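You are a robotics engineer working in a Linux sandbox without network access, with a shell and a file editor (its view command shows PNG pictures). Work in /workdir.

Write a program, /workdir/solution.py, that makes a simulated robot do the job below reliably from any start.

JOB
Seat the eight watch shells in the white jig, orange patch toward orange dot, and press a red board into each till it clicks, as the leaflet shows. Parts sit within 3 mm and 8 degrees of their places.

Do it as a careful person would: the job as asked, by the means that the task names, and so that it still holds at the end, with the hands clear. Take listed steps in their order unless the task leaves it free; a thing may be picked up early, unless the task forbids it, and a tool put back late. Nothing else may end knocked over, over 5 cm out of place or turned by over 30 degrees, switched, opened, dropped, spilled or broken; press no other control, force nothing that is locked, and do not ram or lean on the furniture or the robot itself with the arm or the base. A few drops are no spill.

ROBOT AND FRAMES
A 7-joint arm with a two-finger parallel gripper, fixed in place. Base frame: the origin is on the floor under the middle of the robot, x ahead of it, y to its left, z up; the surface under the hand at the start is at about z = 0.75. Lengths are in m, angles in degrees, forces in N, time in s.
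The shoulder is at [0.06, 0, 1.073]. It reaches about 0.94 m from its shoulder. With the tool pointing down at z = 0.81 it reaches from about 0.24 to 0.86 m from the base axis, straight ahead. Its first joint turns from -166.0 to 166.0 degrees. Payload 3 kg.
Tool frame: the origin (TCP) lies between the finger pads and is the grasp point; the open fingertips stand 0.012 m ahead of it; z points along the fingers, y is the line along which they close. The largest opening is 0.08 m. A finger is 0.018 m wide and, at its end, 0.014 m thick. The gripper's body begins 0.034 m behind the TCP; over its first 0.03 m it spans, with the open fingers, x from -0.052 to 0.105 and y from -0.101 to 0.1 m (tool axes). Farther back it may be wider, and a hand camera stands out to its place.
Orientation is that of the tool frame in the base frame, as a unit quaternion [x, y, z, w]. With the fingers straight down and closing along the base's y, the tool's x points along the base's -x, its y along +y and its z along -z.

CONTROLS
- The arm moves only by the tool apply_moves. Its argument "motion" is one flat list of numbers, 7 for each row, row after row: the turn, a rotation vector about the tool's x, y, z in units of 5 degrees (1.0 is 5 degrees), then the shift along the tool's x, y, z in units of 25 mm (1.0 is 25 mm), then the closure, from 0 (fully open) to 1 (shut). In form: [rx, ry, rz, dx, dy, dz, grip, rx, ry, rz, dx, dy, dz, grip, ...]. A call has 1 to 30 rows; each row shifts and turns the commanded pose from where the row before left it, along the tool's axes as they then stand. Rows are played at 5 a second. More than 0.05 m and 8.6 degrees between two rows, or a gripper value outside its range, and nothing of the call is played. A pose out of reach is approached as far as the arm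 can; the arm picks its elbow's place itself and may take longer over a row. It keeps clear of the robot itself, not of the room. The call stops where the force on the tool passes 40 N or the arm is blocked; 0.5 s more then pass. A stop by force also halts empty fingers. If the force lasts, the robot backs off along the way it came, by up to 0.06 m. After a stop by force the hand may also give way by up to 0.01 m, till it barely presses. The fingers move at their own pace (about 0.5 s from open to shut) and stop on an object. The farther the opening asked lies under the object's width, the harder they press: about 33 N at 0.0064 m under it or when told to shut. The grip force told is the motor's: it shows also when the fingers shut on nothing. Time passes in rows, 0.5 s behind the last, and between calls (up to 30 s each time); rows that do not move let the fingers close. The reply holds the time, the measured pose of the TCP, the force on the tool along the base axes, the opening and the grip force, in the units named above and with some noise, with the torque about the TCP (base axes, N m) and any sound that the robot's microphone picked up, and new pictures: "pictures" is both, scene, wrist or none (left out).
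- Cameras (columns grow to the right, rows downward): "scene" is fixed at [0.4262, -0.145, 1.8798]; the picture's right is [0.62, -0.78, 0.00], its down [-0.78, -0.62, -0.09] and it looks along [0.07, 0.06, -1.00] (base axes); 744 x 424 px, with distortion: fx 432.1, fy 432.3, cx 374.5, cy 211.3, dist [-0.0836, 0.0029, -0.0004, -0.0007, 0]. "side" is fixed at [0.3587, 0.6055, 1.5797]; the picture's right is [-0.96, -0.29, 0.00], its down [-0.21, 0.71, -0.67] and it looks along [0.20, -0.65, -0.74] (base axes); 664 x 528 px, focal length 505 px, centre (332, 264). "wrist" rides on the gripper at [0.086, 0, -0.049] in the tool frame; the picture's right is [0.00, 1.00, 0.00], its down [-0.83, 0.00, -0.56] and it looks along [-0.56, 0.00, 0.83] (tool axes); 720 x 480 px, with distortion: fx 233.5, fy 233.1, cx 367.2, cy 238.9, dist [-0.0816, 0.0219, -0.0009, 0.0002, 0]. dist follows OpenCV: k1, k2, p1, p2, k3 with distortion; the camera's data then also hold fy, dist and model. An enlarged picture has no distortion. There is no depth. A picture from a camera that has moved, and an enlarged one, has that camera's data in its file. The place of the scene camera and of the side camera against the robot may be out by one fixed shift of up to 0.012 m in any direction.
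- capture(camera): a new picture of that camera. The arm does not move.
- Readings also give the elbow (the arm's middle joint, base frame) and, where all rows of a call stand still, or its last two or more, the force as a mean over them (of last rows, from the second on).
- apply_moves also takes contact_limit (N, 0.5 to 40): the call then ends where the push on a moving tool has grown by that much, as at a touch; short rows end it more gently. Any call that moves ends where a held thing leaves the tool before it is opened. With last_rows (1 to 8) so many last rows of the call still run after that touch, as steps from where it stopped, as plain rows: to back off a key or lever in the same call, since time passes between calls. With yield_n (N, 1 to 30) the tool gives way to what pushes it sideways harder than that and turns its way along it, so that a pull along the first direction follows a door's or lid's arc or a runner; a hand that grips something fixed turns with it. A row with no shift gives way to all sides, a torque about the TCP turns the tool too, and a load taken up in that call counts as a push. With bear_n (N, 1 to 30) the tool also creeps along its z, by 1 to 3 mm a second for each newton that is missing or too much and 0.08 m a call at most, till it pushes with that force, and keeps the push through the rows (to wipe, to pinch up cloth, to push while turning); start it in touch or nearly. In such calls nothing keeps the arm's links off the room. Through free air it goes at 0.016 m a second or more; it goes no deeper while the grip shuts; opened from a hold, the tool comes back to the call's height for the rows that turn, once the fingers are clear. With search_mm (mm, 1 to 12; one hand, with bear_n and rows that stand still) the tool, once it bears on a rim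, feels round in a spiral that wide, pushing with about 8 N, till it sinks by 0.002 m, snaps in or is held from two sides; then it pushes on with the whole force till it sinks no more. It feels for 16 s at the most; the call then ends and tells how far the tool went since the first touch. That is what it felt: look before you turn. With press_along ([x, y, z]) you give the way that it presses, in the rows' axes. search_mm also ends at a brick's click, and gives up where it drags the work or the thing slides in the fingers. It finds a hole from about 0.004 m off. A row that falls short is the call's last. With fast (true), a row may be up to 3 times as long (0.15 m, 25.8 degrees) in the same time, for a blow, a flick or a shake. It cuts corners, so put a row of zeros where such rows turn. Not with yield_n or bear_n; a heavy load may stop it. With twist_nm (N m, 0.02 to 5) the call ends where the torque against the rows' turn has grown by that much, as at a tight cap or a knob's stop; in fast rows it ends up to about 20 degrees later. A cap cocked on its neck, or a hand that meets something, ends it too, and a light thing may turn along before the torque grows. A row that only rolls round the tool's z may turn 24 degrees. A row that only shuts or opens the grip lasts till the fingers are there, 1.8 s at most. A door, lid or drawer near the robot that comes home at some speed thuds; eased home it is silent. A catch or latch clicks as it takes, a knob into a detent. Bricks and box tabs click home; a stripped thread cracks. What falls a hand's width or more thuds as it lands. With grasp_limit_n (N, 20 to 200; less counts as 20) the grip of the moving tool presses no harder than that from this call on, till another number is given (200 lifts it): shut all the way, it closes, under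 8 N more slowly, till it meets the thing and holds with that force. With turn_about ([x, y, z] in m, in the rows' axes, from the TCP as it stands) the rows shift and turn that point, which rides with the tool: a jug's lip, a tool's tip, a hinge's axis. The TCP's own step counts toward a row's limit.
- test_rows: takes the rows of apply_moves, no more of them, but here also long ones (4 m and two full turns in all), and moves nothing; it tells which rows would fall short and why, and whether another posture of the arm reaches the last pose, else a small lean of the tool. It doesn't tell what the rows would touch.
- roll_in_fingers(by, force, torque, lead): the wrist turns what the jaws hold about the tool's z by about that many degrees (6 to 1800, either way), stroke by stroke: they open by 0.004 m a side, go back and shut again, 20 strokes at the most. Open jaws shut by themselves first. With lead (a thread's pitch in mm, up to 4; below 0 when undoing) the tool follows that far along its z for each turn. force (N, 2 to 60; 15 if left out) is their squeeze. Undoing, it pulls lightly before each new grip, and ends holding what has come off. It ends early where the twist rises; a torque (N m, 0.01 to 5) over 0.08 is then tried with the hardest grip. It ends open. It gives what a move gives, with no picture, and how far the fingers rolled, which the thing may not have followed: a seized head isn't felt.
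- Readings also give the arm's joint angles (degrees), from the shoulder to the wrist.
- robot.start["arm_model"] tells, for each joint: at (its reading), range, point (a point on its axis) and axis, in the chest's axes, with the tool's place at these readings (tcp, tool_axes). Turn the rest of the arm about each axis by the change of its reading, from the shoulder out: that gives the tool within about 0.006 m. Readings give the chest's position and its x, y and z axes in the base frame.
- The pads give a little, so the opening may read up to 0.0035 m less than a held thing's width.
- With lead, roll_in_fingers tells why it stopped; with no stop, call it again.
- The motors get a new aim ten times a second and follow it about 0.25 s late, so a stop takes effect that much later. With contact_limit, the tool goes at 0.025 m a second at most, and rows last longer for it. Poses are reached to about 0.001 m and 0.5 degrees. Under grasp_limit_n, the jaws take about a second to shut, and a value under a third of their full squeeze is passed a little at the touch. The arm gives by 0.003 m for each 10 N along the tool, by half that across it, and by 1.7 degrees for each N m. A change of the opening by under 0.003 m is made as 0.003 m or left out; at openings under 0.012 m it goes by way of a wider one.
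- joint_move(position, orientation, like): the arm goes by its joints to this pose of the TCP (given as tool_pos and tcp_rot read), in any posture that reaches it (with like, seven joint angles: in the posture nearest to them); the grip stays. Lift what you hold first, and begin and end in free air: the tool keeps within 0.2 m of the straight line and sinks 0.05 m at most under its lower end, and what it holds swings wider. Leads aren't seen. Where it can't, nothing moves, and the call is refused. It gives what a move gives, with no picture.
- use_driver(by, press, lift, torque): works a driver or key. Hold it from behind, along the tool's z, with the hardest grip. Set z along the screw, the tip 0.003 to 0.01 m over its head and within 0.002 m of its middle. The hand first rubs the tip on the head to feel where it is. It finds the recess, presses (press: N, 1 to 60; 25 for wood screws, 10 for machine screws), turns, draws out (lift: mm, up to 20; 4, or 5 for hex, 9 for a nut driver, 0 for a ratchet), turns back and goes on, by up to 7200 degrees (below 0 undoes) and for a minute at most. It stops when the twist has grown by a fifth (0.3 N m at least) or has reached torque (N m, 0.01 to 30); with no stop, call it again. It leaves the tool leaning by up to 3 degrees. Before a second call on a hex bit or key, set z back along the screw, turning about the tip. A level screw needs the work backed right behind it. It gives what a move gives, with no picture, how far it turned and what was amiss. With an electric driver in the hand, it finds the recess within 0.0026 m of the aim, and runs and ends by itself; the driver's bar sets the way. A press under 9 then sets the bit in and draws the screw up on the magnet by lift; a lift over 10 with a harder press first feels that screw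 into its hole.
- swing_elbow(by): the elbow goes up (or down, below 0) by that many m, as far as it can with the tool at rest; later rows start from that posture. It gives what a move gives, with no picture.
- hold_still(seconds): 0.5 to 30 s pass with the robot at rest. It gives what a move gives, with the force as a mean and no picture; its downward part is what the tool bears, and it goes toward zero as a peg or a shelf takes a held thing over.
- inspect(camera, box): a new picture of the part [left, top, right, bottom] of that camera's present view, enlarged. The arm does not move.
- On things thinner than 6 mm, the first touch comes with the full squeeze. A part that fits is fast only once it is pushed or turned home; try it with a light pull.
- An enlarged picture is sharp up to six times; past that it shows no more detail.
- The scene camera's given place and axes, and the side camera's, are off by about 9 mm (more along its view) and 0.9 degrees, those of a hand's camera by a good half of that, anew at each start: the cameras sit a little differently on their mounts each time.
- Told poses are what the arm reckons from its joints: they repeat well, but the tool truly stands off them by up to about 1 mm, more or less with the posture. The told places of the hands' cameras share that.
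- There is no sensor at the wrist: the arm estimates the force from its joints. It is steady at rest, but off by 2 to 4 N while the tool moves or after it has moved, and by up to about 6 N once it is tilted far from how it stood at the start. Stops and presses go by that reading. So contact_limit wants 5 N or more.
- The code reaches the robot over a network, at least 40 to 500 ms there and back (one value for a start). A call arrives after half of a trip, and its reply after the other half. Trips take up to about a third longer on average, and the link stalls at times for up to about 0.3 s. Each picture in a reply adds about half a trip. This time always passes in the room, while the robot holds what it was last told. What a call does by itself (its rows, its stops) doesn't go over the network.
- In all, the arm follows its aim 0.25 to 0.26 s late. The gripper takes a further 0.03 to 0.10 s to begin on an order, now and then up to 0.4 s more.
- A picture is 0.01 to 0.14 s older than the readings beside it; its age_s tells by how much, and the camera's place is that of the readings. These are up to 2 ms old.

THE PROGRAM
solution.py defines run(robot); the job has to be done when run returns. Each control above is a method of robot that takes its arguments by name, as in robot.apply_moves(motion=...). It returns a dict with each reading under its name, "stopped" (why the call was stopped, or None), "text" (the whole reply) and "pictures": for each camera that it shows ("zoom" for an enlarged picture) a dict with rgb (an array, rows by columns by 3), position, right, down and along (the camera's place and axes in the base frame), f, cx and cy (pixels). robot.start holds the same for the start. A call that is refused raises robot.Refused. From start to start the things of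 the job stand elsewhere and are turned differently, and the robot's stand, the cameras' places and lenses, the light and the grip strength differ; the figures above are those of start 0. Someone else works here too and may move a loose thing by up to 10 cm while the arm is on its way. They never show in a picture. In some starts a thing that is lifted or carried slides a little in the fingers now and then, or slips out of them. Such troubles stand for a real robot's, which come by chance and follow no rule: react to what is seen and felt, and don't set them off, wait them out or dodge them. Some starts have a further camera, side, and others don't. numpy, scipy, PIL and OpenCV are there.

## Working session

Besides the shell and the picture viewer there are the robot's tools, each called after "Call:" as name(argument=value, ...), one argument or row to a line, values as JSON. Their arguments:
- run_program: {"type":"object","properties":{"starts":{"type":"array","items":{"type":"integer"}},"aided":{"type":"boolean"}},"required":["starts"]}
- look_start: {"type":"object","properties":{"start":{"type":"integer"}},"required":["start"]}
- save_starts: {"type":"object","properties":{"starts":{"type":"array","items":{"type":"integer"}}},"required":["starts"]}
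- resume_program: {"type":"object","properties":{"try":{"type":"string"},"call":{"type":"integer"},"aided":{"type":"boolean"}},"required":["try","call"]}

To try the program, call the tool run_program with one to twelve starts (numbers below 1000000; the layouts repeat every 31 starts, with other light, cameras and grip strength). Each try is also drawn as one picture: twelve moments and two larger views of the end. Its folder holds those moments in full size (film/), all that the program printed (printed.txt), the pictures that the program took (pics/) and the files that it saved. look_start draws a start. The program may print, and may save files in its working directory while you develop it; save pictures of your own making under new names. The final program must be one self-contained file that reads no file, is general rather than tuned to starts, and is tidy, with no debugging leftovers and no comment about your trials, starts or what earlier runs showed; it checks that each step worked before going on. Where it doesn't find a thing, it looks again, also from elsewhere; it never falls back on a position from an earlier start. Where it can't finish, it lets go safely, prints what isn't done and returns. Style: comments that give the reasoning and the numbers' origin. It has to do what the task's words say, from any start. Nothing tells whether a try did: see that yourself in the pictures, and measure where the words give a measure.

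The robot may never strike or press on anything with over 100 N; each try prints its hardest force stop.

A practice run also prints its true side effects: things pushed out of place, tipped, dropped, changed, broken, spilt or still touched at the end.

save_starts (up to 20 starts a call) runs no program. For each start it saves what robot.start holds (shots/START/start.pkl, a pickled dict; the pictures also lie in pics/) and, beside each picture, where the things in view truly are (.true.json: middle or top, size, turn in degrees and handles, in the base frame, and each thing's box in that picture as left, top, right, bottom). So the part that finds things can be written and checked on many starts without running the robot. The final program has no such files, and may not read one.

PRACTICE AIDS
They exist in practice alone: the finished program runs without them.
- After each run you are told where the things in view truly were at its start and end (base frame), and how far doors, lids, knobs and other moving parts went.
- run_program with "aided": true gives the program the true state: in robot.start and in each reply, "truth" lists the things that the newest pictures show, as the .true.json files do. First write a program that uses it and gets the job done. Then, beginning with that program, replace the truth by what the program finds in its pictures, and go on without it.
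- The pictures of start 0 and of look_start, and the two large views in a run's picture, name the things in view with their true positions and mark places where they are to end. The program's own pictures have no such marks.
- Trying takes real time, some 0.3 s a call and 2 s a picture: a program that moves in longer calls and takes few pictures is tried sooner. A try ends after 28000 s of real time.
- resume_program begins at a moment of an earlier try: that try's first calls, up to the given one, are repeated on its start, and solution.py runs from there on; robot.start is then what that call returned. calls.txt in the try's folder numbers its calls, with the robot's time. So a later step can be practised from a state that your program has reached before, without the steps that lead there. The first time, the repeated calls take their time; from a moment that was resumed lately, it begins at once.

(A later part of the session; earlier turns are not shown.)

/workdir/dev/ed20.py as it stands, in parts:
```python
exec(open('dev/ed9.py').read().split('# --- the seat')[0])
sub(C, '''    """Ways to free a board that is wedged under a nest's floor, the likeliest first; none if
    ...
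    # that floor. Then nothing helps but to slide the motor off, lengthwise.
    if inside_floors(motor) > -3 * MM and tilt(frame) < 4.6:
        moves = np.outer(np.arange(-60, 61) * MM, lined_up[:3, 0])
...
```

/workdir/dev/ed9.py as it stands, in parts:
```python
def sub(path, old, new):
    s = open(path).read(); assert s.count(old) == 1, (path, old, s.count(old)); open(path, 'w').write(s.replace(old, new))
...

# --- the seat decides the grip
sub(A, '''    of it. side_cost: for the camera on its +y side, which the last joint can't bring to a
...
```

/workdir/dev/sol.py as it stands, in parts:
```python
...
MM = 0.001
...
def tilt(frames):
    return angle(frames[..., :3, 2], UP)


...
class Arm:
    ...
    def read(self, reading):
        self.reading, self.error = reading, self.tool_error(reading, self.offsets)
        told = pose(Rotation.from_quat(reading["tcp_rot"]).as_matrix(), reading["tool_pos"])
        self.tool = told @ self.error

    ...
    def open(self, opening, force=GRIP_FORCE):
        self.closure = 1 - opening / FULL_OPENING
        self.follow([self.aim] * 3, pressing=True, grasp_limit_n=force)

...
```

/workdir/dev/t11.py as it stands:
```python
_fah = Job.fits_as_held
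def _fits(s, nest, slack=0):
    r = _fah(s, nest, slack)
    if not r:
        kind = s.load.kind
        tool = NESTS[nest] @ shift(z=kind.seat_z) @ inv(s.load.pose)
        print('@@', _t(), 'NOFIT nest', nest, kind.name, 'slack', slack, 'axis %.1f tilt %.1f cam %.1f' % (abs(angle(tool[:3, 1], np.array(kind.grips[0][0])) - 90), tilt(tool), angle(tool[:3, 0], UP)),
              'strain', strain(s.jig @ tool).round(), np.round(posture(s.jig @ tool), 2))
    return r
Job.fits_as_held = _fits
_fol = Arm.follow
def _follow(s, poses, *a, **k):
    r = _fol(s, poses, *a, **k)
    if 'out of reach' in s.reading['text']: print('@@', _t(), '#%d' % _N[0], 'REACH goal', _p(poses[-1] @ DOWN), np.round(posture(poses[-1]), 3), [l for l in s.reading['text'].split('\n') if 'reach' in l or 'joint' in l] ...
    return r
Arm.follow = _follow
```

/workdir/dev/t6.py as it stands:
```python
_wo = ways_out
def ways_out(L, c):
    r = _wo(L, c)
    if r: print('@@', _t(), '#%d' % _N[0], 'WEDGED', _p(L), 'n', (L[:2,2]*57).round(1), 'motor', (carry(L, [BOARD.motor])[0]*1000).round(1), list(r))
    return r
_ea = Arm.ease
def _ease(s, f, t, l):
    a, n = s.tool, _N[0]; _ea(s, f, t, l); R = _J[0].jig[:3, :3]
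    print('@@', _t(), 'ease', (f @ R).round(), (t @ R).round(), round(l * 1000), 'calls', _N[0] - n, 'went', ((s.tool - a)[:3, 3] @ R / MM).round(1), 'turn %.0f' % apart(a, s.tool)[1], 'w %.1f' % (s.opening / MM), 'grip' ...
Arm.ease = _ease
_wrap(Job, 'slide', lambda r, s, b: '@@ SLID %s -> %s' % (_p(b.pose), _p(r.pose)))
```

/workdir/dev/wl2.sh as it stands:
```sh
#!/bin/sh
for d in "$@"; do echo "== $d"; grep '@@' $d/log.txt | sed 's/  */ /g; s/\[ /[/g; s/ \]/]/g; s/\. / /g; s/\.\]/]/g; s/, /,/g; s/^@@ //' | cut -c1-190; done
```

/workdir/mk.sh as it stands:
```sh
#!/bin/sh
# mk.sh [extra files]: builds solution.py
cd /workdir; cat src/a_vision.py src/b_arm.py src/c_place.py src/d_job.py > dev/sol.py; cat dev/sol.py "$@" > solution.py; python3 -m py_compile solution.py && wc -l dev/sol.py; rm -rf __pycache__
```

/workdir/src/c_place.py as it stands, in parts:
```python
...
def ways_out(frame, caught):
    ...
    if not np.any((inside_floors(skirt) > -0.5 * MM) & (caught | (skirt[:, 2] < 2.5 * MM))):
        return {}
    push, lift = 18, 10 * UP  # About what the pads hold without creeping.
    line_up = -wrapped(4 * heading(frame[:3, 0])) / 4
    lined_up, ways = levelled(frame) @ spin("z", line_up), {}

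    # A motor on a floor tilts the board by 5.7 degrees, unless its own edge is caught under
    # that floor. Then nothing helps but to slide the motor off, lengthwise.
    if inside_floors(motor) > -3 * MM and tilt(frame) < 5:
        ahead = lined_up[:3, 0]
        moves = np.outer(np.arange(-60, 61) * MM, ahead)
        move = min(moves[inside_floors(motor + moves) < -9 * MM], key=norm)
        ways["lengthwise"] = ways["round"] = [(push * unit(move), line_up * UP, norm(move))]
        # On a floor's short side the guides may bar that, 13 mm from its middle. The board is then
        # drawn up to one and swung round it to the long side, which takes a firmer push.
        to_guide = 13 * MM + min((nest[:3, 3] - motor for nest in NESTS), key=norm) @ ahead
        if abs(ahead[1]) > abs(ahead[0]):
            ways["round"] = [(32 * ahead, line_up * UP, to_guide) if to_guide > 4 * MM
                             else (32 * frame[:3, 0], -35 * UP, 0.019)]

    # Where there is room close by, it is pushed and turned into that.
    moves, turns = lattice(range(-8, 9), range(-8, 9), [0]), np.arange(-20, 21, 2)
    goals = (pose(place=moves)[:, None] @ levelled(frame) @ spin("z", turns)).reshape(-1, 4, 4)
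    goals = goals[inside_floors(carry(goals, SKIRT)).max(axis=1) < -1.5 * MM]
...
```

```bash
cd /workdir; dev/wl2.sh runs/066_start*
```

```text
== runs/066_start105
56.8 #30 WEDGED [69.1 -14.6 -0.2] yaw -78.8 tilt 3.4 n [3.3 1.1] motor [48.7 -23.7 4.2] ['lengthwise','round','tipped']
81.3 ease [-0 18 0] [0 0 -11] 18 calls 15 went [-1.9 -0.7 -0.5] turn 5 w 3.0 grip 24.8
96.5 #57 WEDGED [68.9 -15 -0.3] yaw -83.4 tilt 3.2 n [3.2 -0.5] motor [47.8 -22.6 3.8] ['lengthwise','round','tipped']
133.7 ease [-0 18 0] [0 0 -7] 17 calls 23 went [-2.2 -2.1 0] turn 6 w 3.0 grip 25.0
151.3 #94 WEDGED [69.2 -16.8 -0.2] yaw -88.6 tilt 3.3 n [3.2 -0.7] motor [47.6 -22.4 4] ['lengthwise','round','tipped']
167.8 ease [-0 18 0] [0 0 -1] 17 calls 10 went [-0.2 -0.1 0] turn 1 w 3.0 grip 25.0
183.8 #117 WEDGED [69 -17.1 -0.5] yaw -89.8 tilt 3.3 n [3.1 -1] motor [47.2 -22.2 3.6] ['lengthwise','round','tipped']
357.7 ease [0 -32 0] [0 0 -0] 26 calls 110 went [-3.5 -31.2 2.1] turn 1 w 3.7 grip 24.8
374.4 #241 WEDGED [68.6 -49.2 -0.2] yaw -95.6 tilt 3.2 n [2.6 1.8] motor [46.4 -51.9 3.9] ['lengthwise','round','tipped']
449.4 ease [-3 -32 1] [0 0 -35] 19 calls 47 went [-17.6 -5.5 -0.1] turn 34 w 2.6 grip 25.1
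474.6 #302 WEDGED [66.6 -59.1 -0.6] yaw -130.5 tilt 3.2 n [2.7 -1.6] motor [46.8 -48.7 3.7] ['lengthwise','round','into room','tipped']
537.7 ease [-21 -24 0] [0 0 -35] 19 calls 39 went [-15.1 10.9 -0.2] turn 35 w 2.6 grip 25.1
553.8 #354 WEDGED [62.2 -61.1 0.1] yaw -165.9 tilt 3.7 n [-1 -3.5] motor [51.9 -41.2 4.1] ['lengthwise','round','into room','tipped']
631.8 ease [18 0 0] [0 0 -14] 15 calls 49 went [14.2 3.1 1] turn 12 w 2.6 grip 24.6
649.3 #417 WEDGED [76.9 -64.4 -0.5] yaw -178.9 tilt 1.4 n [0.3 1.3] motor [71.5 -42.4 2.1] ['into room','tipped']
661.0 ease [0 -18 0] [0 0 -2] 4 calls 7 went [0.1 -7.1 1.3] turn 2 w 3.0 grip 20.3
FREE
== runs/066_start12
64.7 #33 WEDGED [69.1 -14.9 0] yaw -78.8 tilt 3.8 n [3.5 1.3] motor [48.7 -24 4.5] ['lengthwise','round','tipped']
141.2 ease [0 18 0] [0 0 -11] 18 calls 46 went [-4.2 -3.3 -0.4] turn 10 w 2.7 grip 29.1
159.7 #93 WEDGED [68.8 -16.7 -0.3] yaw -88.4 tilt 3.6 n [3.4 -0.9] motor [47.2 -22.4 3.9] ['lengthwise','round','tipped']
177.2 ease [-0 18 0] [0 0 -2] 17 calls 10 went [-0 0.1 -0.1] turn 1 w 2.7 grip 29.0
194.3 #116 WEDGED [68.9 -16.9 -0.5] yaw -88.8 tilt 3.9 n [3.6 -1.4] motor [47.3 -22.5 3.7] ['lengthwise','round','tipped']
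345.4 ease [0 -32 0] [0 0 -1] 26 calls 91 went [-3.4 -26.6 1.6] turn 3 w 3.5 grip 29.1
363.0 #220 WEDGED [69.2 -43.7 -0.2] yaw -95.2 tilt 3.5 n [3.4 0.6] motor [47 -46.7 4.1] ['lengthwise','round','tipped']
474.8 ease [-3 -32 1] [0 0 -35] 19 calls 67 went [-18.1 -11.6 0.6] turn 36 w 2.6 grip 29.8
499.7 #300 WEDGED [66.6 -58.7 -0.4] yaw -131.3 tilt 3.2 n [2.8 -1.6] motor [46.9 -48 3.9] ['lengthwise','round','into room','tipped']
560.3 ease [-21 -24 0] [0 0 -35] 19 calls 36 went [-14.5 11.1 -0.5] turn 35 w 2.6 grip 29.1
578.8 #349 WEDGED [61.8 -61.1 0.3] yaw -166.5 tilt 3.5 n [-0.8 -3.3] motor [51.7 -41.1 4.3] ['lengthwise','round','into room','tipped']
641.4 ease [18 0 0] [0 0 -14] 16 calls 37 went [14.2 4.3 1] turn 12 w 2.7 grip 29.1
659.6 #399 WEDGED [76.5 -63.9 -0.3] yaw -179.2 tilt 1.7 n [0.5 1.7] motor [71.2 -41.9 2.1] ['into room','tipped']
675.0 ease [-4 -18 0] [0 0 -4] 3 calls 9 went [-1.3 -8.9 0.2] turn 4 w 2.6 grip 29.1
FREE
== runs/066_start43
61.6 #29 WEDGED [69.3 -14.6 -0.4] yaw -78.8 tilt 3.4 n [3.2 1.1] motor [48.9 -23.7 3.9] ['lengthwise','round','tipped']
142.9 ease [-0 18 0] [0 0 -11] 18 calls 47 went [-4.9 -3.6 -0.7] turn 11 w 2.9 grip 27.4
162.6 #90 WEDGED [69.1 -17.1 -0.4] yaw -89.9 tilt 3.4 n [3.2 -0.9] motor [47.4 -22.2 3.8] ['lengthwise','round','tipped']
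180.7 ease [0 18 0] [0 0 -0] 17 calls 10 went [-0 0.1 -0] turn 1 w 2.6 grip 27.1
198.5 #113 WEDGED [68.9 -17.1 -0.2] yaw -90.4 tilt 3.4 n [3.3 -1] motor [47.1 -22 3.9] ['lengthwise','round','tipped']
350.0 ease [-0 -32 0] [0 0 0] 26 calls 88 went [-3 -26.5 1.7] turn 1 w 3.8 grip 26.7
369.8 #215 WEDGED [69.1 -43.8 -0.4] yaw -96.7 tilt 3.2 n [3.1 0.6] motor [46.9 -46.2 3.8] ['lengthwise','round','tipped']
486.2 ease [-4 -32 1] [0 0 -35] 19 calls 67 went [-17.5 -11.2 1.2] turn 35 w 2.6 grip 26.8
514.0 #297 WEDGED [66.9 -59 -0.4] yaw -132.6 tilt 3.3 n [2.7 -1.9] motor [47.5 -47.9 3.9] ['lengthwise','round','into room','tipped']
580.6 ease [-22 -24 0] [0 0 -35] 19 calls 38 went [-14.2 12.1 -0.5] turn 35 w 2.6 grip 26.9
600.4 #349 WEDGED [62.1 -61.1 0.3] yaw -168.1 tilt 3.8 n [-0.7 -3.7] motor [52.6 -40.8 4.5] ['lengthwise','round','into room','tipped']
664.6 ease [18 -0 0] [0 0 -12] 15 calls 37 went [14.6 3.8 1] turn 11 w 2.6 grip 27.5
683.3 #399 WEDGED [76.8 -64.2 -0.4] yaw 179.5 tilt 1.2 n [0.4 1.2] motor [72.1 -42.1 2.2] ['into room','tipped']
697.7 ease [-0 -18 0] [0 0 0] 5 calls 8 went [1.1 -13.1 1] turn 0 w 2.6 grip 26.7
FREE
== runs/066_start74
65.2 #32 WEDGED [69.3 -14.9 0.2] yaw -78.8 tilt 3.9 n [3.6 1.4] motor [48.9 -24 4.7] ['lengthwise','round','tipped']
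91.6 ease [0 18 0] [0 0 -11] 18 calls 15 went [-2.1 -0.8 -0.4] turn 6 w 2.8 grip 31.2
110.9 #61 WEDGED [68.9 -15.3 0.1] yaw -84.0 tilt 3.6 n [3.6 -0.6] motor [47.8 -22.6 4.3] ['lengthwise','round','tipped']
152.3 ease [0 18 0] [0 0 -6] 17 calls 24 went [-1.7 -1.4 -0.2] turn 5 w 2.8 grip 31.6
172.0 #99 WEDGED [69 -16.9 -0.2] yaw -88.6 tilt 3.6 n [3.5 -0.8] motor [47.4 -22.5 4] ['lengthwise','round','tipped']
189.7 ease [-0 18 0] [0 0 -1] 17 calls 10 went [-0.2 -0.1 -0] turn 1 w 2.5 grip 31.2
208.0 #122 WEDGED [69 -17.3 -0.1] yaw -89.7 tilt 3.5 n [3.4 -0.9] motor [47.2 -22.5 4.1] ['lengthwise','round','tipped']
365.8 ease [0 -32 0] [0 0 -0] 26 calls 93 went [-3.3 -26.5 1.4] turn 2 w 3.4 grip 31.4
384.0 #228 WEDGED [69.2 -43.7 -0.6] yaw -95.4 tilt 3.2 n [3.2 0.2] motor [47.1 -46.6 3.6] ['lengthwise','round','tipped']
502.0 ease [-3 -32 0] [0 0 -35] 19 calls 69 went [-17.6 -11.6 0.8] turn 34 w 2.5 grip 31.6
529.0 #311 WEDGED [67 -58.6 -0.3] yaw -130.2 tilt 3.1 n [2.7 -1.6] motor [47.1 -48.3 3.9] ['lengthwise','round','into room','tipped']
592.9 ease [-21 -24 0] [0 0 -35] 19 calls 37 went [-14.9 10.8 -0.3] turn 35 w 2.5 grip 31.5
611.2 #361 WEDGED [62.4 -60.8 0.2] yaw -165.3 tilt 3.7 n [-0.7 -3.6] motor [51.9 -41 4.3] ['lengthwise','round','into room','tipped']
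673.2 ease [18 -0 0] [0 0 -15] 15 calls 36 went [13.7 4.7 1.1] turn 13 w 2.5 grip 31.0
693.1 #411 WEDGED [76.7 -63.8 -0.4] yaw -178.9 tilt 1.5 n [0.5 1.4] motor [71.3 -41.9 2.1] ['into room','tipped']
707.0 ease [-0 -18 0] [0 0 -6] 2 calls 8 went [1.3 -10.3 1.1] turn 4 w 2.5 grip 30.9
FREE
```

```bash
cd /workdir && cat > dev/ed21.py <<'E'
exec(open('dev/ed9.py').read().split('# --- the seat')[0])
sub(C, "-3 * MM and tilt(frame) < 5:", "-3 * MM and tilt(frame) < 4.6:")
sub(C, '''        # On a floor's short side the guides may bar that, 13 mm from its middle. The board is then
        # drawn up to one and swung round it to the long side, which takes a firmer push.
''', '''        # On a floor's short side the guides may stop the motor, 13 mm from the middle. The way
        # round draws the board up to a guide and swings it to the long side first. That takes a
        # push at which the pads creep, so it goes by 35 degrees for each grip.
''')
E
python3 dev/ed21.py; ./mk.sh dev/debug.py dev/t6.py dev/t11.py
```

```text
1746 dev/sol.py
```

Call:
run_program(
  starts=[477,508,467,468,471,473,482,486,488,491,492,517],
)

```text
start 477: the program ran to its end; ended at 1633 s after 947 calls; force stops 0; side effects: none; picture: runs/067_start477/film.png
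truly, at the start (base frame, m): bare watch shell middle [0.454, 0.31, 0.759], turned -86.0 degrees; bare watch shell middle [0.449, 0.236, 0.759], turned -93.0 degrees; bare watch shell middle [0.51, 0.306, 0.759], turned 76.0 degrees; bare watch shell middle [0.505, 0.232, 0.759], turned -96.0 degrees; bare watch shell middle [0.566, 0.303, 0.759], turned -104.0 degrees; bare watch shell middle [0.561, 0.229, 0.759], turned 90.0 degrees; bare watch shell middle [0.622, 0.299, 0.759], turned -95.0 degrees; bare watch shell middle [0.617, 0.226, 0.759], turned -84.0 degrees; red watch board middle [0.482, -0.362, 0.761], turned -91.0 degrees; red watch board middle [0.586, -0.11, 0.773], turned -169.0 degrees; red watch board middle [0.45, -0.058, 0.761], turned -41.0 degrees; red watch board middle [0.739, -0.496, 0.761], turned 3.0 degrees; red watch board middle [0.639, -0.499, 0.762], turned -23.0 degrees; red watch board middle [0.854, -0.324, 0.761], turned -171.0 degrees; red watch board middle [0.828, -0.389, 0.761], turned 75.0 degrees; red watch board middle [0.696, -0.337, 0.773], turned 123.0 degrees
truly, at the end (base frame, m): bare watch shell middle [0.576, -0.012, 0.771], turned -90.0 degrees; bare watch shell middle [0.576, -0.152, 0.771], turned -90.0 degrees; bare watch shell middle [0.646, -0.012, 0.771], turned -90.0 degrees; bare watch shell middle [0.575, -0.082, 0.771], turned -90.0 degrees; bare watch shell middle [0.646, -0.082, 0.771], turned -90.0 degrees; bare watch shell middle [0.646, -0.152, 0.771], turned -90.0 degrees; bare watch shell middle [0.575, 0.058, 0.771], turned -90.0 degrees; bare watch shell middle [0.646, 0.058, 0.771], turned -90.0 degrees; red watch board middle [0.638, -0.089, 0.781], turned -90.0 degrees; red watch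 board middle [0.638, -0.019, 0.781], turned -90.0 degrees; red watch board middle [0.638, 0.05, 0.781], turned -90.0 degrees; red watch board middle [0.568, -0.16, 0.781], turned -90.0 degrees; red watch board middle [0.568, -0.02, 0.781], turned -90.0 degrees; red watch board middle [0.567, 0.05, 0.781], turned -90.0 degrees; red watch board middle [0.568, -0.089, 0.781], turned -89.0 degrees; red watch board middle [0.638, -0.16, 0.781], turned -91.0 degrees
All eight shells are seated, and each board has clicked home.
real 1173 cpu 23 troubles 0

start 508: the program ran to its end; ended at 1791 s after 1018 calls; force stops 0; side effects: none; picture: runs/067_start508/film.png
truly, at the start (base frame, m): bare watch shell middle [0.454, 0.31, 0.759], turned -86.0 degrees; bare watch shell middle [0.449, 0.236, 0.759], turned -93.0 degrees; bare watch shell middle [0.51, 0.306, 0.759], turned 76.0 degrees; bare watch shell middle [0.505, 0.232, 0.759], turned -96.0 degrees; bare watch shell middle [0.566, 0.303, 0.759], turned -104.0 degrees; bare watch shell middle [0.561, 0.229, 0.759], turned 90.0 degrees; bare watch shell middle [0.622, 0.299, 0.759], turned -95.0 degrees; bare watch shell middle [0.617, 0.226, 0.759], turned -84.0 degrees; red watch board middle [0.482, -0.362, 0.761], turned -91.0 degrees; red watch board middle [0.586, -0.11, 0.773], turned -169.0 degrees; red watch board middle [0.45, -0.058, 0.761], turned -41.0 degrees; red watch board middle [0.739, -0.496, 0.761], turned 3.0 degrees; red watch board middle [0.639, -0.499, 0.762], turned -23.0 degrees; red watch board middle [0.854, -0.324, 0.761], turned -171.0 degrees; red watch board middle [0.828, -0.389, 0.761], turned 75.0 degrees; red watch board middle [0.696, -0.337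, 0.773], turned 123.0 degrees
truly, at the end (base frame, m): bare watch shell middle [0.576, 0.058, 0.771], turned -90.0 degrees; bare watch shell middle [0.575, -0.082, 0.771], turned -91.0 degrees; bare watch shell middle [0.645, -0.082, 0.771], turned -90.0 degrees; bare watch shell middle [0.575, -0.013, 0.771], turned -90.0 degrees; bare watch shell middle [0.645, -0.012, 0.771], turned -91.0 degrees; bare watch shell middle [0.575, -0.152, 0.771], turned -90.0 degrees; bare watch shell middle [0.646, -0.153, 0.771], turned -90.0 degrees; bare watch shell middle [0.645, 0.058, 0.771], turned -90.0 degrees; red watch board middle [0.638, -0.02, 0.781], turned -89.0 degrees; red watch board middle [0.638, -0.09, 0.781], turned -90.0 degrees; red watch board middle [0.637, 0.051, 0.781], turned -90.0 degrees; red watch board middle [0.567, -0.16, 0.781], turned -90.0 degrees; red watch board middle [0.568, -0.02, 0.781], turned -91.0 degrees; red watch board middle [0.568, 0.05, 0.781], turned -90.0 degrees; red watch board middle [0.568, -0.089, 0.781], turned -90.0 degrees; red watch board middle [0.638, -0.16, 0.781], turned -89.0 degrees
All eight shells are seated, and each board has clicked home.
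real 1242 cpu 34 troubles 1

start 467: the program ran to its end; ended at 1064 s after 653 calls; force stops 0; side effects: none; picture: runs/067_start467/film.png
truly, at the start (base frame, m): bare watch shell middle [0.492, 0.37, 0.759], turned -68.0 degrees; bare watch shell middle [0.511, 0.299, 0.759], turned -75.0 degrees; bare watch shell middle [0.546, 0.384, 0.759], turned 94.0 degrees; bare watch shell middle [0.566, 0.313, 0.759], turned -77.0 degrees; bare watch shell middle [0.601, 0.399, 0.759], turned -86.0 degrees; bare watch shell middle [0.62, 0.328, 0.759], turned 109.0 degrees; bare watch shell middle [0.655, 0.413, 0.759], turned -77.0 degrees; bare watch shell middle [0.674, 0.342, 0.759], turned -65.0 degrees; red watch board middle [0.807, -0.421, 0.761], turned 76.0 degrees; red watch board middle [0.529, -0.073, 0.761], turned -155.0 degrees; red watch board middle [0.643, -0.136, 0.762], turned -37.0 degrees; red watch board middle [0.728, -0.165, 0.763], turned -32.0 degrees; red watch board middle [0.558, 0.033, 0.767], turned 30.0 degrees; red watch board middle [0.52, -0.235, 0.761], turned 53.0 degrees; red watch board middle [0.697, -0.328, 0.765], turned -21.0 degrees; red watch board middle [0.676, -0.008, 0.773], turned 157.0 degrees
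truly, at the end (base frame, m): bare watch shell middle [0.625, 0.158, 0.771], turned -90.0 degrees; bare watch shell middle [0.625, 0.019, 0.771], turned -90.0 degrees; bare watch shell middle [0.696, 0.018, 0.771], turned -90.0 degrees; bare watch shell middle [0.624, 0.088, 0.771], turned -90.0 degrees; bare watch shell middle [0.696, 0.088, 0.771], turned -90.0 degrees; bare watch shell middle [0.695, -0.052, 0.771], turned -90.0 degrees; bare watch shell middle [0.625, -0.053, 0.771], turned -90.0 degrees; bare watch shell middle [0.695, 0.158, 0.771], turned -90.0 degrees; red watch board middle [0.617, 0.08, 0.781], turned -90.0 degrees; red watch board middle [0.688, 0.011, 0.781], turned -90.0 degrees; red watch board middle [0.687, 0.151, 0.781], turned -89.0 degrees; red watch board middle [0.618, -0.06, 0.781], turned -90.0 degrees; red watch board middle [0.688, -0.06, 0.781], turned -89.0 degrees; red watch board middle [0.617, 0.151, 0.781], turned -90.0 degrees; red watch board middle [0.618, 0.011, 0.781], turned -90.0 degrees; red watch board middle [0.688, 0.08, 0.781], turned -90.0 degrees
All eight shells are seated, and each board has clicked home.
real 824 cpu 20 troubles 0

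start 468: the program ran to its end; ended at 1368 s after 740 calls; force stops 0; side effects: none; picture: runs/067_start468/film.png
truly, at the start (base frame, m): bare watch shell middle [0.206, 0.678, 0.759], turned -28.0 degrees; bare watch shell middle [0.266, 0.635, 0.759], turned -35.0 degrees; bare watch shell middle [0.238, 0.724, 0.759], turned 133.0 degrees; bare watch shell middle [0.298, 0.68, 0.759], turned -38.0 degrees; bare watch shell middle [0.271, 0.769, 0.759], turned -47.0 degrees; bare watch shell middle [0.331, 0.726, 0.759], turned 148.0 degrees; bare watch shell middle [0.304, 0.814, 0.759], turned -37.0 degrees; bare watch shell middle [0.364, 0.771, 0.759], turned -26.0 degrees; red watch board middle [0.604, 0.549, 0.761], turned 104.0 degrees; red watch board middle [0.714, 0.053, 0.762], turned -97.0 degrees; red watch board middle [0.91, 0.215, 0.773], turned -101.0 degrees; red watch board middle [0.626, 0.473, 0.774], turned 145.0 degrees; red watch board middle [0.593, 0.276, 0.761], turned -166.0 degrees; red watch board middle [0.665, 0.115, 0.762], turned 127.0 degrees; red watch board middle [0.629, 0.361, 0.773], turned -179.0 degrees; red watch board middle [0.794, 0.298, 0.765], turned 13.0 degrees
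truly, at the end (base frame, m): bare watch shell middle [0.586, 0.469, 0.771], turned -45.0 degrees; bare watch shell middle [0.486, 0.568, 0.771], turned -45.0 degrees; bare watch shell middle [0.535, 0.518, 0.771], turned -45.0 degrees; bare watch shell middle [0.635, 0.419, 0.771], turned -45.0 degrees; bare watch shell middle [0.485, 0.469, 0.771], turned -45.0 degrees; bare watch shell middle [0.436, 0.519, 0.771], turned -45.0 degrees; bare watch shell middle [0.585, 0.37, 0.771], turned -45.0 degrees; bare watch shell middle [0.536, 0.419, 0.771], turned -45.0 degrees; red watch board middle [0.436, 0.508, 0.781], turned -45.0 degrees; red watch board middle [0.585, 0.458, 0.781], turned -45.0 degrees; red watch board middle [0.585, 0.359, 0.781], turned -45.0 degrees; red watch board middle [0.535, 0.507, 0.781], turned -44.0 degrees; red watch board middle [0.635, 0.408, 0.781], turned -45.0 degrees; red watch board middle [0.485, 0.458, 0.781], turned -45.0 degrees; red watch board middle [0.485, 0.557, 0.781], turned -45.0 degrees; red watch board middle [0.536, 0.408, 0.781], turned -45.0 degrees
All eight shells are seated, and each board has clicked home.
real 988 cpu 29 troubles 2

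start 471: the program ran to its end; ended at 1399 s after 688 calls; force stops 0; side effects: none; picture: runs/067_start471/film.png
truly, at the start (base frame, m): bare watch shell middle [0.469, 0.48, 0.759], turned -98.0 degrees; bare watch shell middle [0.449, 0.409, 0.759], turned -105.0 degrees; bare watch shell middle [0.523, 0.465, 0.759], turned 64.0 degrees; bare watch shell middle [0.503, 0.393, 0.759], turned -108.0 degrees; bare watch shell middle [0.577, 0.45, 0.759], turned -117.0 degrees; bare watch shell middle [0.557, 0.378, 0.759], turned 78.0 degrees; bare watch shell middle [0.631, 0.434, 0.759], turned -107.0 degrees; bare watch shell middle [0.611, 0.363, 0.759], turned -96.0 degrees; red watch board middle [0.476, -0.093, 0.761], turned 173.0 degrees; red watch board middle [0.58, -0.42, 0.761], turned 79.0 degrees; red watch board middle [0.678, -0.274, 0.768], turned -129.0 degrees; red watch board middle [0.686, -0.373, 0.762], turned 143.0 degrees; red watch board middle [0.721, -0.024, 0.761], turned -158.0 degrees; red watch board middle [0.557, -0.133, 0.762], turned 63.0 degrees; red watch board middle [0.772, -0.419, 0.761], turned -90.0 degrees; red watch board middle [0.632, -0.094, 0.772], turned -120.0 degrees
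truly, at the end (base frame, m): bare watch shell middle [0.576, 0.018, 0.771], turned -90.0 degrees; bare watch shell middle [0.575, 0.088, 0.771], turned -90.0 degrees; bare watch shell middle [0.575, -0.052, 0.771], turned -90.0 degrees; bare watch shell middle [0.645, 0.088, 0.771], turned -90.0 degrees; bare watch shell middle [0.646, 0.158, 0.771], turned -90.0 degrees; bare watch shell middle [0.645, -0.052, 0.771], turned -90.0 degrees; bare watch shell middle [0.575, 0.157, 0.771], turned -90.0 degrees; bare watch shell middle [0.646, 0.018, 0.771], turned -90.0 degrees; red watch board middle [0.637, -0.06, 0.781], turned -90.0 degrees; red watch board middle [0.568, 0.15, 0.781], turned -90.0 degrees; red watch board middle [0.637, 0.08, 0.781], turned -90.0 degrees; red watch board middle [0.638, 0.01, 0.781], turned -90.0 degrees; red watch board middle [0.567, 0.081, 0.781], turned -90.0 degrees; red watch board middle [0.568, -0.06, 0.781], turned -90.0 degrees; red watch board middle [0.568, 0.01, 0.781], turned -90.0 degrees; red watch board middle [0.638, 0.151, 0.781], turned -90.0 degrees
All eight shells are seated, and each board has clicked home.
real 1004 cpu 73 troubles 1

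start 473: the program ran to its end; ended at 1070 s after 643 calls; force stops 0; side effects: none; picture: runs/067_start473/film.png
truly, at the start (base frame, m): bare watch shell middle [0.55, 0.358, 0.759], turned -81.0 degrees; bare watch shell middle [0.553, 0.284, 0.759], turned -88.0 degrees; bare watch shell middle [0.606, 0.36, 0.759], turned 81.0 degrees; bare watch shell middle [0.609, 0.286, 0.759], turned -90.0 degrees; bare watch shell middle [0.662, 0.362, 0.759], turned -99.0 degrees; bare watch shell middle [0.665, 0.288, 0.759], turned 96.0 degrees; bare watch shell middle [0.718, 0.364, 0.759], turned -89.0 degrees; bare watch shell middle [0.721, 0.29, 0.759], turned -78.0 degrees; red watch board middle [0.693, -0.094, 0.772], turned 7.0 degrees; red watch board middle [0.727, -0.163, 0.761], turned -106.0 degrees; red watch board middle [0.636, -0.02, 0.774], turned -4.0 degrees; red watch board middle [0.639, -0.25, 0.773], turned 154.0 degrees; red watch board middle [0.698, -0.406, 0.762], turned 105.0 degrees; red watch board middle [0.893, -0.271, 0.761], turned 153.0 degrees; red watch board middle [0.543, -0.135, 0.761], turned 38.0 degrees; red watch board middle [0.781, -0.035, 0.761], turned -91.0 degrees
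truly, at the end (base frame, m): bare watch shell middle [0.624, 0.158, 0.771], turned -90.0 degrees; bare watch shell middle [0.695, -0.052, 0.771], turned -90.0 degrees; bare watch shell middle [0.625, 0.019, 0.771], turned -90.0 degrees; bare watch shell middle [0.694, 0.019, 0.771], turned -90.0 degrees; bare watch shell middle [0.695, 0.088, 0.771], turned -90.0 degrees; bare watch shell middle [0.625, 0.089, 0.771], turned -90.0 degrees; bare watch shell middle [0.625, -0.052, 0.771], turned -90.0 degrees; bare watch shell middle [0.695, 0.158, 0.771], turned -90.0 degrees; red watch board middle [0.688, 0.15, 0.781], turned -90.0 degrees; red watch board middle [0.687, 0.011, 0.781], turned -90.0 degrees; red watch board middle [0.687, 0.08, 0.781], turned -91.0 degrees; red watch board middle [0.618, 0.081, 0.781], turned -90.0 degrees; red watch board middle [0.617, 0.011, 0.781], turned -91.0 degrees; red watch board middle [0.617, -0.06, 0.781], turned -90.0 degrees; red watch board middle [0.617, 0.151, 0.781], turned -91.0 degrees; red watch board middle [0.688, -0.06, 0.781], turned -90.0 degrees
All eight shells are seated, and each board has clicked home.
real 841 cpu 49 troubles 0

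start 482: the program ran to its end; ended at 942 s after 618 calls; force stops 0; side effects: none; picture: runs/067_start482/film.png
truly, at the start (base frame, m): bare watch shell middle [0.496, 0.455, 0.759], turned -102.0 degrees; bare watch shell middle [0.472, 0.385, 0.759], turned -109.0 degrees; bare watch shell middle [0.549, 0.436, 0.759], turned 60.0 degrees; bare watch shell middle [0.525, 0.366, 0.759], turned -111.0 degrees; bare watch shell middle [0.602, 0.418, 0.759], turned -120.0 degrees; bare watch shell middle [0.578, 0.348, 0.759], turned 75.0 degrees; bare watch shell middle [0.655, 0.4, 0.759], turned -111.0 degrees; bare watch shell middle [0.631, 0.33, 0.759], turned -100.0 degrees; red watch board middle [0.541, -0.147, 0.761], turned 90.0 degrees; red watch board middle [0.537, -0.214, 0.761], turned 86.0 degrees; red watch board middle [0.531, -0.001, 0.773], turned -137.0 degrees; red watch board middle [0.705, -0.399, 0.771], turned -46.0 degrees; red watch board middle [0.457, -0.14, 0.761], turned 146.0 degrees; red watch board middle [0.768, -0.444, 0.764], turned -60.0 degrees; red watch board middle [0.515, -0.383, 0.763], turned -146.0 degrees; red watch board middle [0.713, -0.031, 0.761], turned -172.0 degrees
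truly, at the end (base frame, m): bare watch shell middle [0.575, 0.088, 0.771], turned -90.0 degrees; bare watch shell middle [0.576, -0.052, 0.771], turned -90.0 degrees; bare watch shell middle [0.576, 0.017, 0.771], turned -90.0 degrees; bare watch shell middle [0.645, 0.088, 0.771], turned -90.0 degrees; bare watch shell middle [0.645, 0.158, 0.771], turned -90.0 degrees; bare watch shell middle [0.645, -0.052, 0.771], turned -90.0 degrees; bare watch shell middle [0.575, 0.159, 0.771], turned -90.0 degrees; bare watch shell middle [0.646, 0.018, 0.771], turned -90.0 degrees; red watch board middle [0.638, -0.06, 0.781], turned -89.0 degrees; red watch board middle [0.638, 0.011, 0.781], turned -90.0 degrees; red watch board middle [0.637, 0.151, 0.781], turned -90.0 degrees; red watch board middle [0.568, 0.01, 0.781], turned -90.0 degrees; red watch board middle [0.567, 0.151, 0.781], turned -90.0 degrees; red watch board middle [0.568, -0.06, 0.781], turned -90.0 degrees; red watch board middle [0.638, 0.081, 0.781], turned -90.0 degrees; red watch board middle [0.567, 0.08, 0.781], turned -90.0 degrees
All eight shells are seated, and each board has clicked home.
real 734 cpu 33 troubles 0

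start 486: the program ran to its end; ended at 1160 s after 745 calls; force stops 0; side effects: none; picture: runs/067_start486/film.png
truly, at the start (base frame, m): bare watch shell middle [0.479, 0.35, 0.759], turned -86.0 degrees; bare watch shell middle [0.475, 0.276, 0.759], turned -92.0 degrees; bare watch shell middle [0.535, 0.347, 0.759], turned 76.0 degrees; bare watch shell middle [0.531, 0.273, 0.759], turned -95.0 degrees; bare watch shell middle [0.591, 0.345, 0.759], turned -104.0 degrees; bare watch shell middle [0.587, 0.271, 0.759], turned 91.0 degrees; bare watch shell middle [0.647, 0.342, 0.759], turned -94.0 degrees; bare watch shell middle [0.643, 0.268, 0.759], turned -83.0 degrees; red watch board middle [0.591, 0.067, 0.773], turned -123.0 degrees; red watch board middle [0.626, -0.18, 0.762], turned 30.0 degrees; red watch board middle [0.683, -0.465, 0.765], turned 112.0 degrees; red watch board middle [0.498, -0.168, 0.761], turned 60.0 degrees; red watch board middle [0.756, -0.276, 0.765], turned 4.0 degrees; red watch board middle [0.486, -0.401, 0.761], turned -113.0 degrees; red watch board middle [0.751, -0.06, 0.761], turned -168.0 degrees; red watch board middle [0.516, -0.485, 0.762], turned 59.0 degrees
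truly, at the end (base frame, m): bare watch shell middle [0.646, -0.032, 0.771], turned -90.0 degrees; bare watch shell middle [0.576, -0.101, 0.771], turned -90.0 degrees; bare watch shell middle [0.646, 0.038, 0.771], turned -90.0 degrees; bare watch shell middle [0.576, 0.109, 0.771], turned -90.0 degrees; bare watch shell middle [0.645, 0.108, 0.771], turned -90.0 degrees; bare watch shell middle [0.576, 0.038, 0.771], turned -90.0 degrees; bare watch shell middle [0.645, -0.103, 0.771], turned -90.0 degrees; bare watch shell middle [0.576, -0.031, 0.771], turned -90.0 degrees; red watch board middle [0.638, 0.101, 0.781], turned -90.0 degrees; red watch board middle [0.568, -0.109, 0.781], turned -90.0 degrees; red watch board middle [0.568, 0.101, 0.781], turned -90.0 degrees; red watch board middle [0.568, 0.031, 0.781], turned -90.0 degrees; red watch board middle [0.568, -0.039, 0.781], turned -90.0 degrees; red watch board middle [0.638, -0.039, 0.781], turned -90.0 degrees; red watch board middle [0.638, -0.11, 0.781], turned -90.0 degrees; red watch board middle [0.638, 0.031, 0.781], turned -91.0 degrees
All eight shells are seated, and each board has clicked home.
real 907 cpu 45 troubles 1

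start 488: the program ran to its end; ended at 938 s after 579 calls; force stops 0; side effects: none; picture: runs/067_start488/film.png
truly, at the start (base frame, m): bare watch shell middle [0.579, 0.317, 0.759], turned -61.0 degrees; bare watch shell middle [0.605, 0.249, 0.759], turned -68.0 degrees; bare watch shell middle [0.631, 0.338, 0.759], turned 101.0 degrees; bare watch shell middle [0.658, 0.269, 0.759], turned -71.0 degrees; bare watch shell middle [0.683, 0.358, 0.759], turned -80.0 degrees; bare watch shell middle [0.71, 0.289, 0.759], turned 115.0 degrees; bare watch shell middle [0.735, 0.378, 0.759], turned -70.0 degrees; bare watch shell middle [0.762, 0.309, 0.759], turned -59.0 degrees; red watch board middle [0.624, -0.476, 0.762], turned -173.0 degrees; red watch board middle [0.577, -0.13, 0.773], turned -136.0 degrees; red watch board middle [0.591, -0.233, 0.761], turned 46.0 degrees; red watch board middle [0.79, -0.174, 0.761], turned 50.0 degrees; red watch board middle [0.794, -0.432, 0.771], turned 24.0 degrees; red watch board middle [0.594, -0.351, 0.768], turned -53.0 degrees; red watch board middle [0.696, -0.22, 0.766], turned 2.0 degrees; red watch board middle [0.518, -0.467, 0.761], turned 110.0 degrees
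truly, at the end (base frame, m): bare watch shell middle [0.695, -0.012, 0.771], turned -90.0 degrees; bare watch shell middle [0.695, -0.082, 0.771], turned -90.0 degrees; bare watch shell middle [0.625, -0.082, 0.771], turned -91.0 degrees; bare watch shell middle [0.695, -0.151, 0.771], turned -90.0 degrees; bare watch shell middle [0.625, -0.012, 0.771], turned -90.0 degrees; bare watch shell middle [0.625, 0.058, 0.771], turned -90.0 degrees; bare watch shell middle [0.625, -0.151, 0.771], turned -90.0 degrees; bare watch shell middle [0.695, 0.058, 0.771], turned -90.0 degrees; red watch board middle [0.688, 0.05, 0.781], turned -90.0 degrees; red watch board middle [0.688, -0.019, 0.781], turned -90.0 degrees; red watch board middle [0.617, -0.09, 0.781], turned -90.0 degrees; red watch board middle [0.688, -0.09, 0.781], turned -90.0 degrees; red watch board middle [0.618, 0.051, 0.781], turned -90.0 degrees; red watch board middle [0.687, -0.159, 0.781], turned -90.0 degrees; red watch board middle [0.617, -0.159, 0.781], turned -90.0 degrees; red watch board middle [0.618, -0.019, 0.781], turned -90.0 degrees
All eight shells are seated, and each board has clicked home.
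real 746 cpu 53 troubles 0

start 491: the program ran to its end; ended at 986 s after 601 calls; force stops 0; side effects: none; picture: runs/067_start491/film.png
truly, at the start (base frame, m): bare watch shell middle [0.536, 0.522, 0.759], turned -90.0 degrees; bare watch shell middle [0.527, 0.448, 0.759], turned -97.0 degrees; bare watch shell middle [0.592, 0.515, 0.759], turned 72.0 degrees; bare watch shell middle [0.582, 0.441, 0.759], turned -100.0 degrees; bare watch shell middle [0.647, 0.508, 0.759], turned -108.0 degrees; bare watch shell middle [0.638, 0.434, 0.759], turned 86.0 degrees; bare watch shell middle [0.703, 0.5, 0.759], turned -99.0 degrees; bare watch shell middle [0.694, 0.427, 0.759], turned -88.0 degrees; red watch board middle [0.629, 0.087, 0.773], turned -78.0 degrees; red watch board middle [0.624, -0.022, 0.761], turned 165.0 degrees; red watch board middle [0.696, 0.162, 0.772], turned 176.0 degrees; red watch board middle [0.802, -0.05, 0.762], turned -174.0 degrees; red watch board middle [0.616, -0.204, 0.767], turned -153.0 degrees; red watch board middle [0.858, 0.05, 0.761], turned -82.0 degrees; red watch board middle [0.72, 0.01, 0.773], turned 76.0 degrees; red watch board middle [0.691, -0.314, 0.761], turned -128.0 degrees
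truly, at the end (base frame, m): bare watch shell middle [0.745, 0.118, 0.771], turned -90.0 degrees; bare watch shell middle [0.745, 0.188, 0.771], turned -90.0 degrees; bare watch shell middle [0.675, 0.118, 0.771], turned -90.0 degrees; bare watch shell middle [0.745, 0.258, 0.771], turned -90.0 degrees; bare watch shell middle [0.676, 0.259, 0.771], turned -90.0 degrees; bare watch shell middle [0.675, 0.188, 0.771], turned -90.0 degrees; bare watch shell middle [0.674, 0.048, 0.771], turned -90.0 degrees; bare watch shell middle [0.746, 0.047, 0.771], turned -90.0 degrees; red watch board middle [0.738, 0.11, 0.781], turned -90.0 degrees; red watch board middle [0.667, 0.11, 0.781], turned -90.0 degrees; red watch board middle [0.738, 0.25, 0.781], turned -90.0 degrees; red watch board middle [0.738, 0.181, 0.781], turned -90.0 degrees; red watch board middle [0.668, 0.181, 0.781], turned -90.0 degrees; red watch board middle [0.667, 0.041, 0.781], turned -90.0 degrees; red watch board middle [0.668, 0.251, 0.781], turned -90.0 degrees; red watch board middle [0.738, 0.04, 0.781], turned -90.0 degrees
All eight shells are seated, and each board has clicked home.
real 755 cpu 21 troubles 0

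start 492: the program ran to its end; ended at 945 s after 601 calls; force stops 0; side effects: none; picture: runs/067_start492/film.png
truly, at the start (base frame, m): bare watch shell middle [0.085, 0.682, 0.759], turned -33.0 degrees; bare watch shell middle [0.141, 0.634, 0.759], turned -40.0 degrees; bare watch shell middle [0.121, 0.725, 0.759], turned 129.0 degrees; bare watch shell middle [0.177, 0.677, 0.759], turned -43.0 degrees; bare watch shell middle [0.157, 0.767, 0.759], turned -51.0 degrees; bare watch shell middle [0.214, 0.719, 0.759], turned 143.0 degrees; bare watch shell middle [0.194, 0.81, 0.759], turned -42.0 degrees; bare watch shell middle [0.25, 0.762, 0.759], turned -31.0 degrees; red watch board middle [0.85, 0.264, 0.761], turned -128.0 degrees; red watch board middle [0.71, 0.176, 0.765], turned 121.0 degrees; red watch board middle [0.594, 0.279, 0.765], turned 140.0 degrees; red watch board middle [0.65, 0.551, 0.761], turned -125.0 degrees; red watch board middle [0.617, 0.434, 0.761], turned 49.0 degrees; red watch board middle [0.541, 0.365, 0.765], turned -66.0 degrees; red watch board middle [0.517, 0.582, 0.772], turned 135.0 degrees; red watch board middle [0.795, 0.336, 0.769], turned 95.0 degrees
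truly, at the end (base frame, m): bare watch shell middle [0.366, 0.588, 0.771], turned -45.0 degrees; bare watch shell middle [0.514, 0.54, 0.771], turned -45.0 degrees; bare watch shell middle [0.563, 0.49, 0.771], turned -45.0 degrees; bare watch shell middle [0.465, 0.589, 0.771], turned -45.0 degrees; bare watch shell middle [0.415, 0.639, 0.771], turned -45.0 degrees; bare watch shell middle [0.415, 0.54, 0.771], turned -45.0 degrees; bare watch shell middle [0.515, 0.441, 0.771], turned -45.0 degrees; bare watch shell middle [0.464, 0.49, 0.771], turned -45.0 degrees; red watch board middle [0.415, 0.529, 0.781], turned -46.0 degrees; red watch board middle [0.563, 0.479, 0.781], turned -45.0 degrees; red watch board middle [0.365, 0.577, 0.781], turned -45.0 degrees; red watch board middle [0.465, 0.578, 0.781], turned -45.0 degrees; red watch board middle [0.415, 0.629, 0.781], turned -45.0 degrees; red watch board middle [0.464, 0.48, 0.781], turned -46.0 degrees; red watch board middle [0.514, 0.529, 0.781], turned -46.0 degrees; red watch board middle [0.514, 0.43, 0.781], turned -46.0 degrees
All eight shells are seated, and each board has clicked home.
real 749 cpu 29 troubles 0

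start 517: the program ran to its end; ended at 1146 s after 704 calls; force stops 0; side effects: none; picture: runs/067_start517/film.png
truly, at the start (base frame, m): bare watch shell middle [0.479, 0.35, 0.759], turned -86.0 degrees; bare watch shell middle [0.475, 0.276, 0.759], turned -92.0 degrees; bare watch shell middle [0.535, 0.347, 0.759], turned 76.0 degrees; bare watch shell middle [0.531, 0.273, 0.759], turned -95.0 degrees; bare watch shell middle [0.591, 0.345, 0.759], turned -104.0 degrees; bare watch shell middle [0.587, 0.271, 0.759], turned 91.0 degrees; bare watch shell middle [0.647, 0.342, 0.759], turned -94.0 degrees; bare watch shell middle [0.643, 0.268, 0.759], turned -83.0 degrees; red watch board middle [0.591, 0.067, 0.773], turned -123.0 degrees; red watch board middle [0.626, -0.18, 0.762], turned 30.0 degrees; red watch board middle [0.683, -0.465, 0.765], turned 112.0 degrees; red watch board middle [0.498, -0.168, 0.761], turned 60.0 degrees; red watch board middle [0.756, -0.276, 0.765], turned 4.0 degrees; red watch board middle [0.486, -0.401, 0.761], turned -113.0 degrees; red watch board middle [0.751, -0.06, 0.761], turned -168.0 degrees; red watch board middle [0.516, -0.485, 0.762], turned 59.0 degrees
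truly, at the end (base frame, m): bare watch shell middle [0.645, -0.032, 0.771], turned -90.0 degrees; bare watch shell middle [0.576, 0.038, 0.771], turned -90.0 degrees; bare watch shell middle [0.645, 0.039, 0.771], turned -90.0 degrees; bare watch shell middle [0.576, -0.032, 0.771], turned -90.0 degrees; bare watch shell middle [0.646, 0.109, 0.771], turned -90.0 degrees; bare watch shell middle [0.575, -0.102, 0.771], turned -90.0 degrees; bare watch shell middle [0.576, 0.109, 0.771], turned -90.0 degrees; bare watch shell middle [0.646, -0.102, 0.771], turned -90.0 degrees; red watch board middle [0.638, 0.101, 0.781], turned -90.0 degrees; red watch board middle [0.568, -0.109, 0.781], turned -90.0 degrees; red watch board middle [0.568, 0.101, 0.781], turned -90.0 degrees; red watch board middle [0.568, 0.031, 0.781], turned -90.0 degrees; red watch board middle [0.568, -0.039, 0.781], turned -91.0 degrees; red watch board middle [0.637, -0.039, 0.781], turned -90.0 degrees; red watch board middle [0.638, 0.031, 0.781], turned -91.0 degrees; red watch board middle [0.638, -0.11, 0.781], turned -90.0 degrees
All eight shells are seated, and each board has clicked home.
real 883 cpu 48 troubles 1
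```

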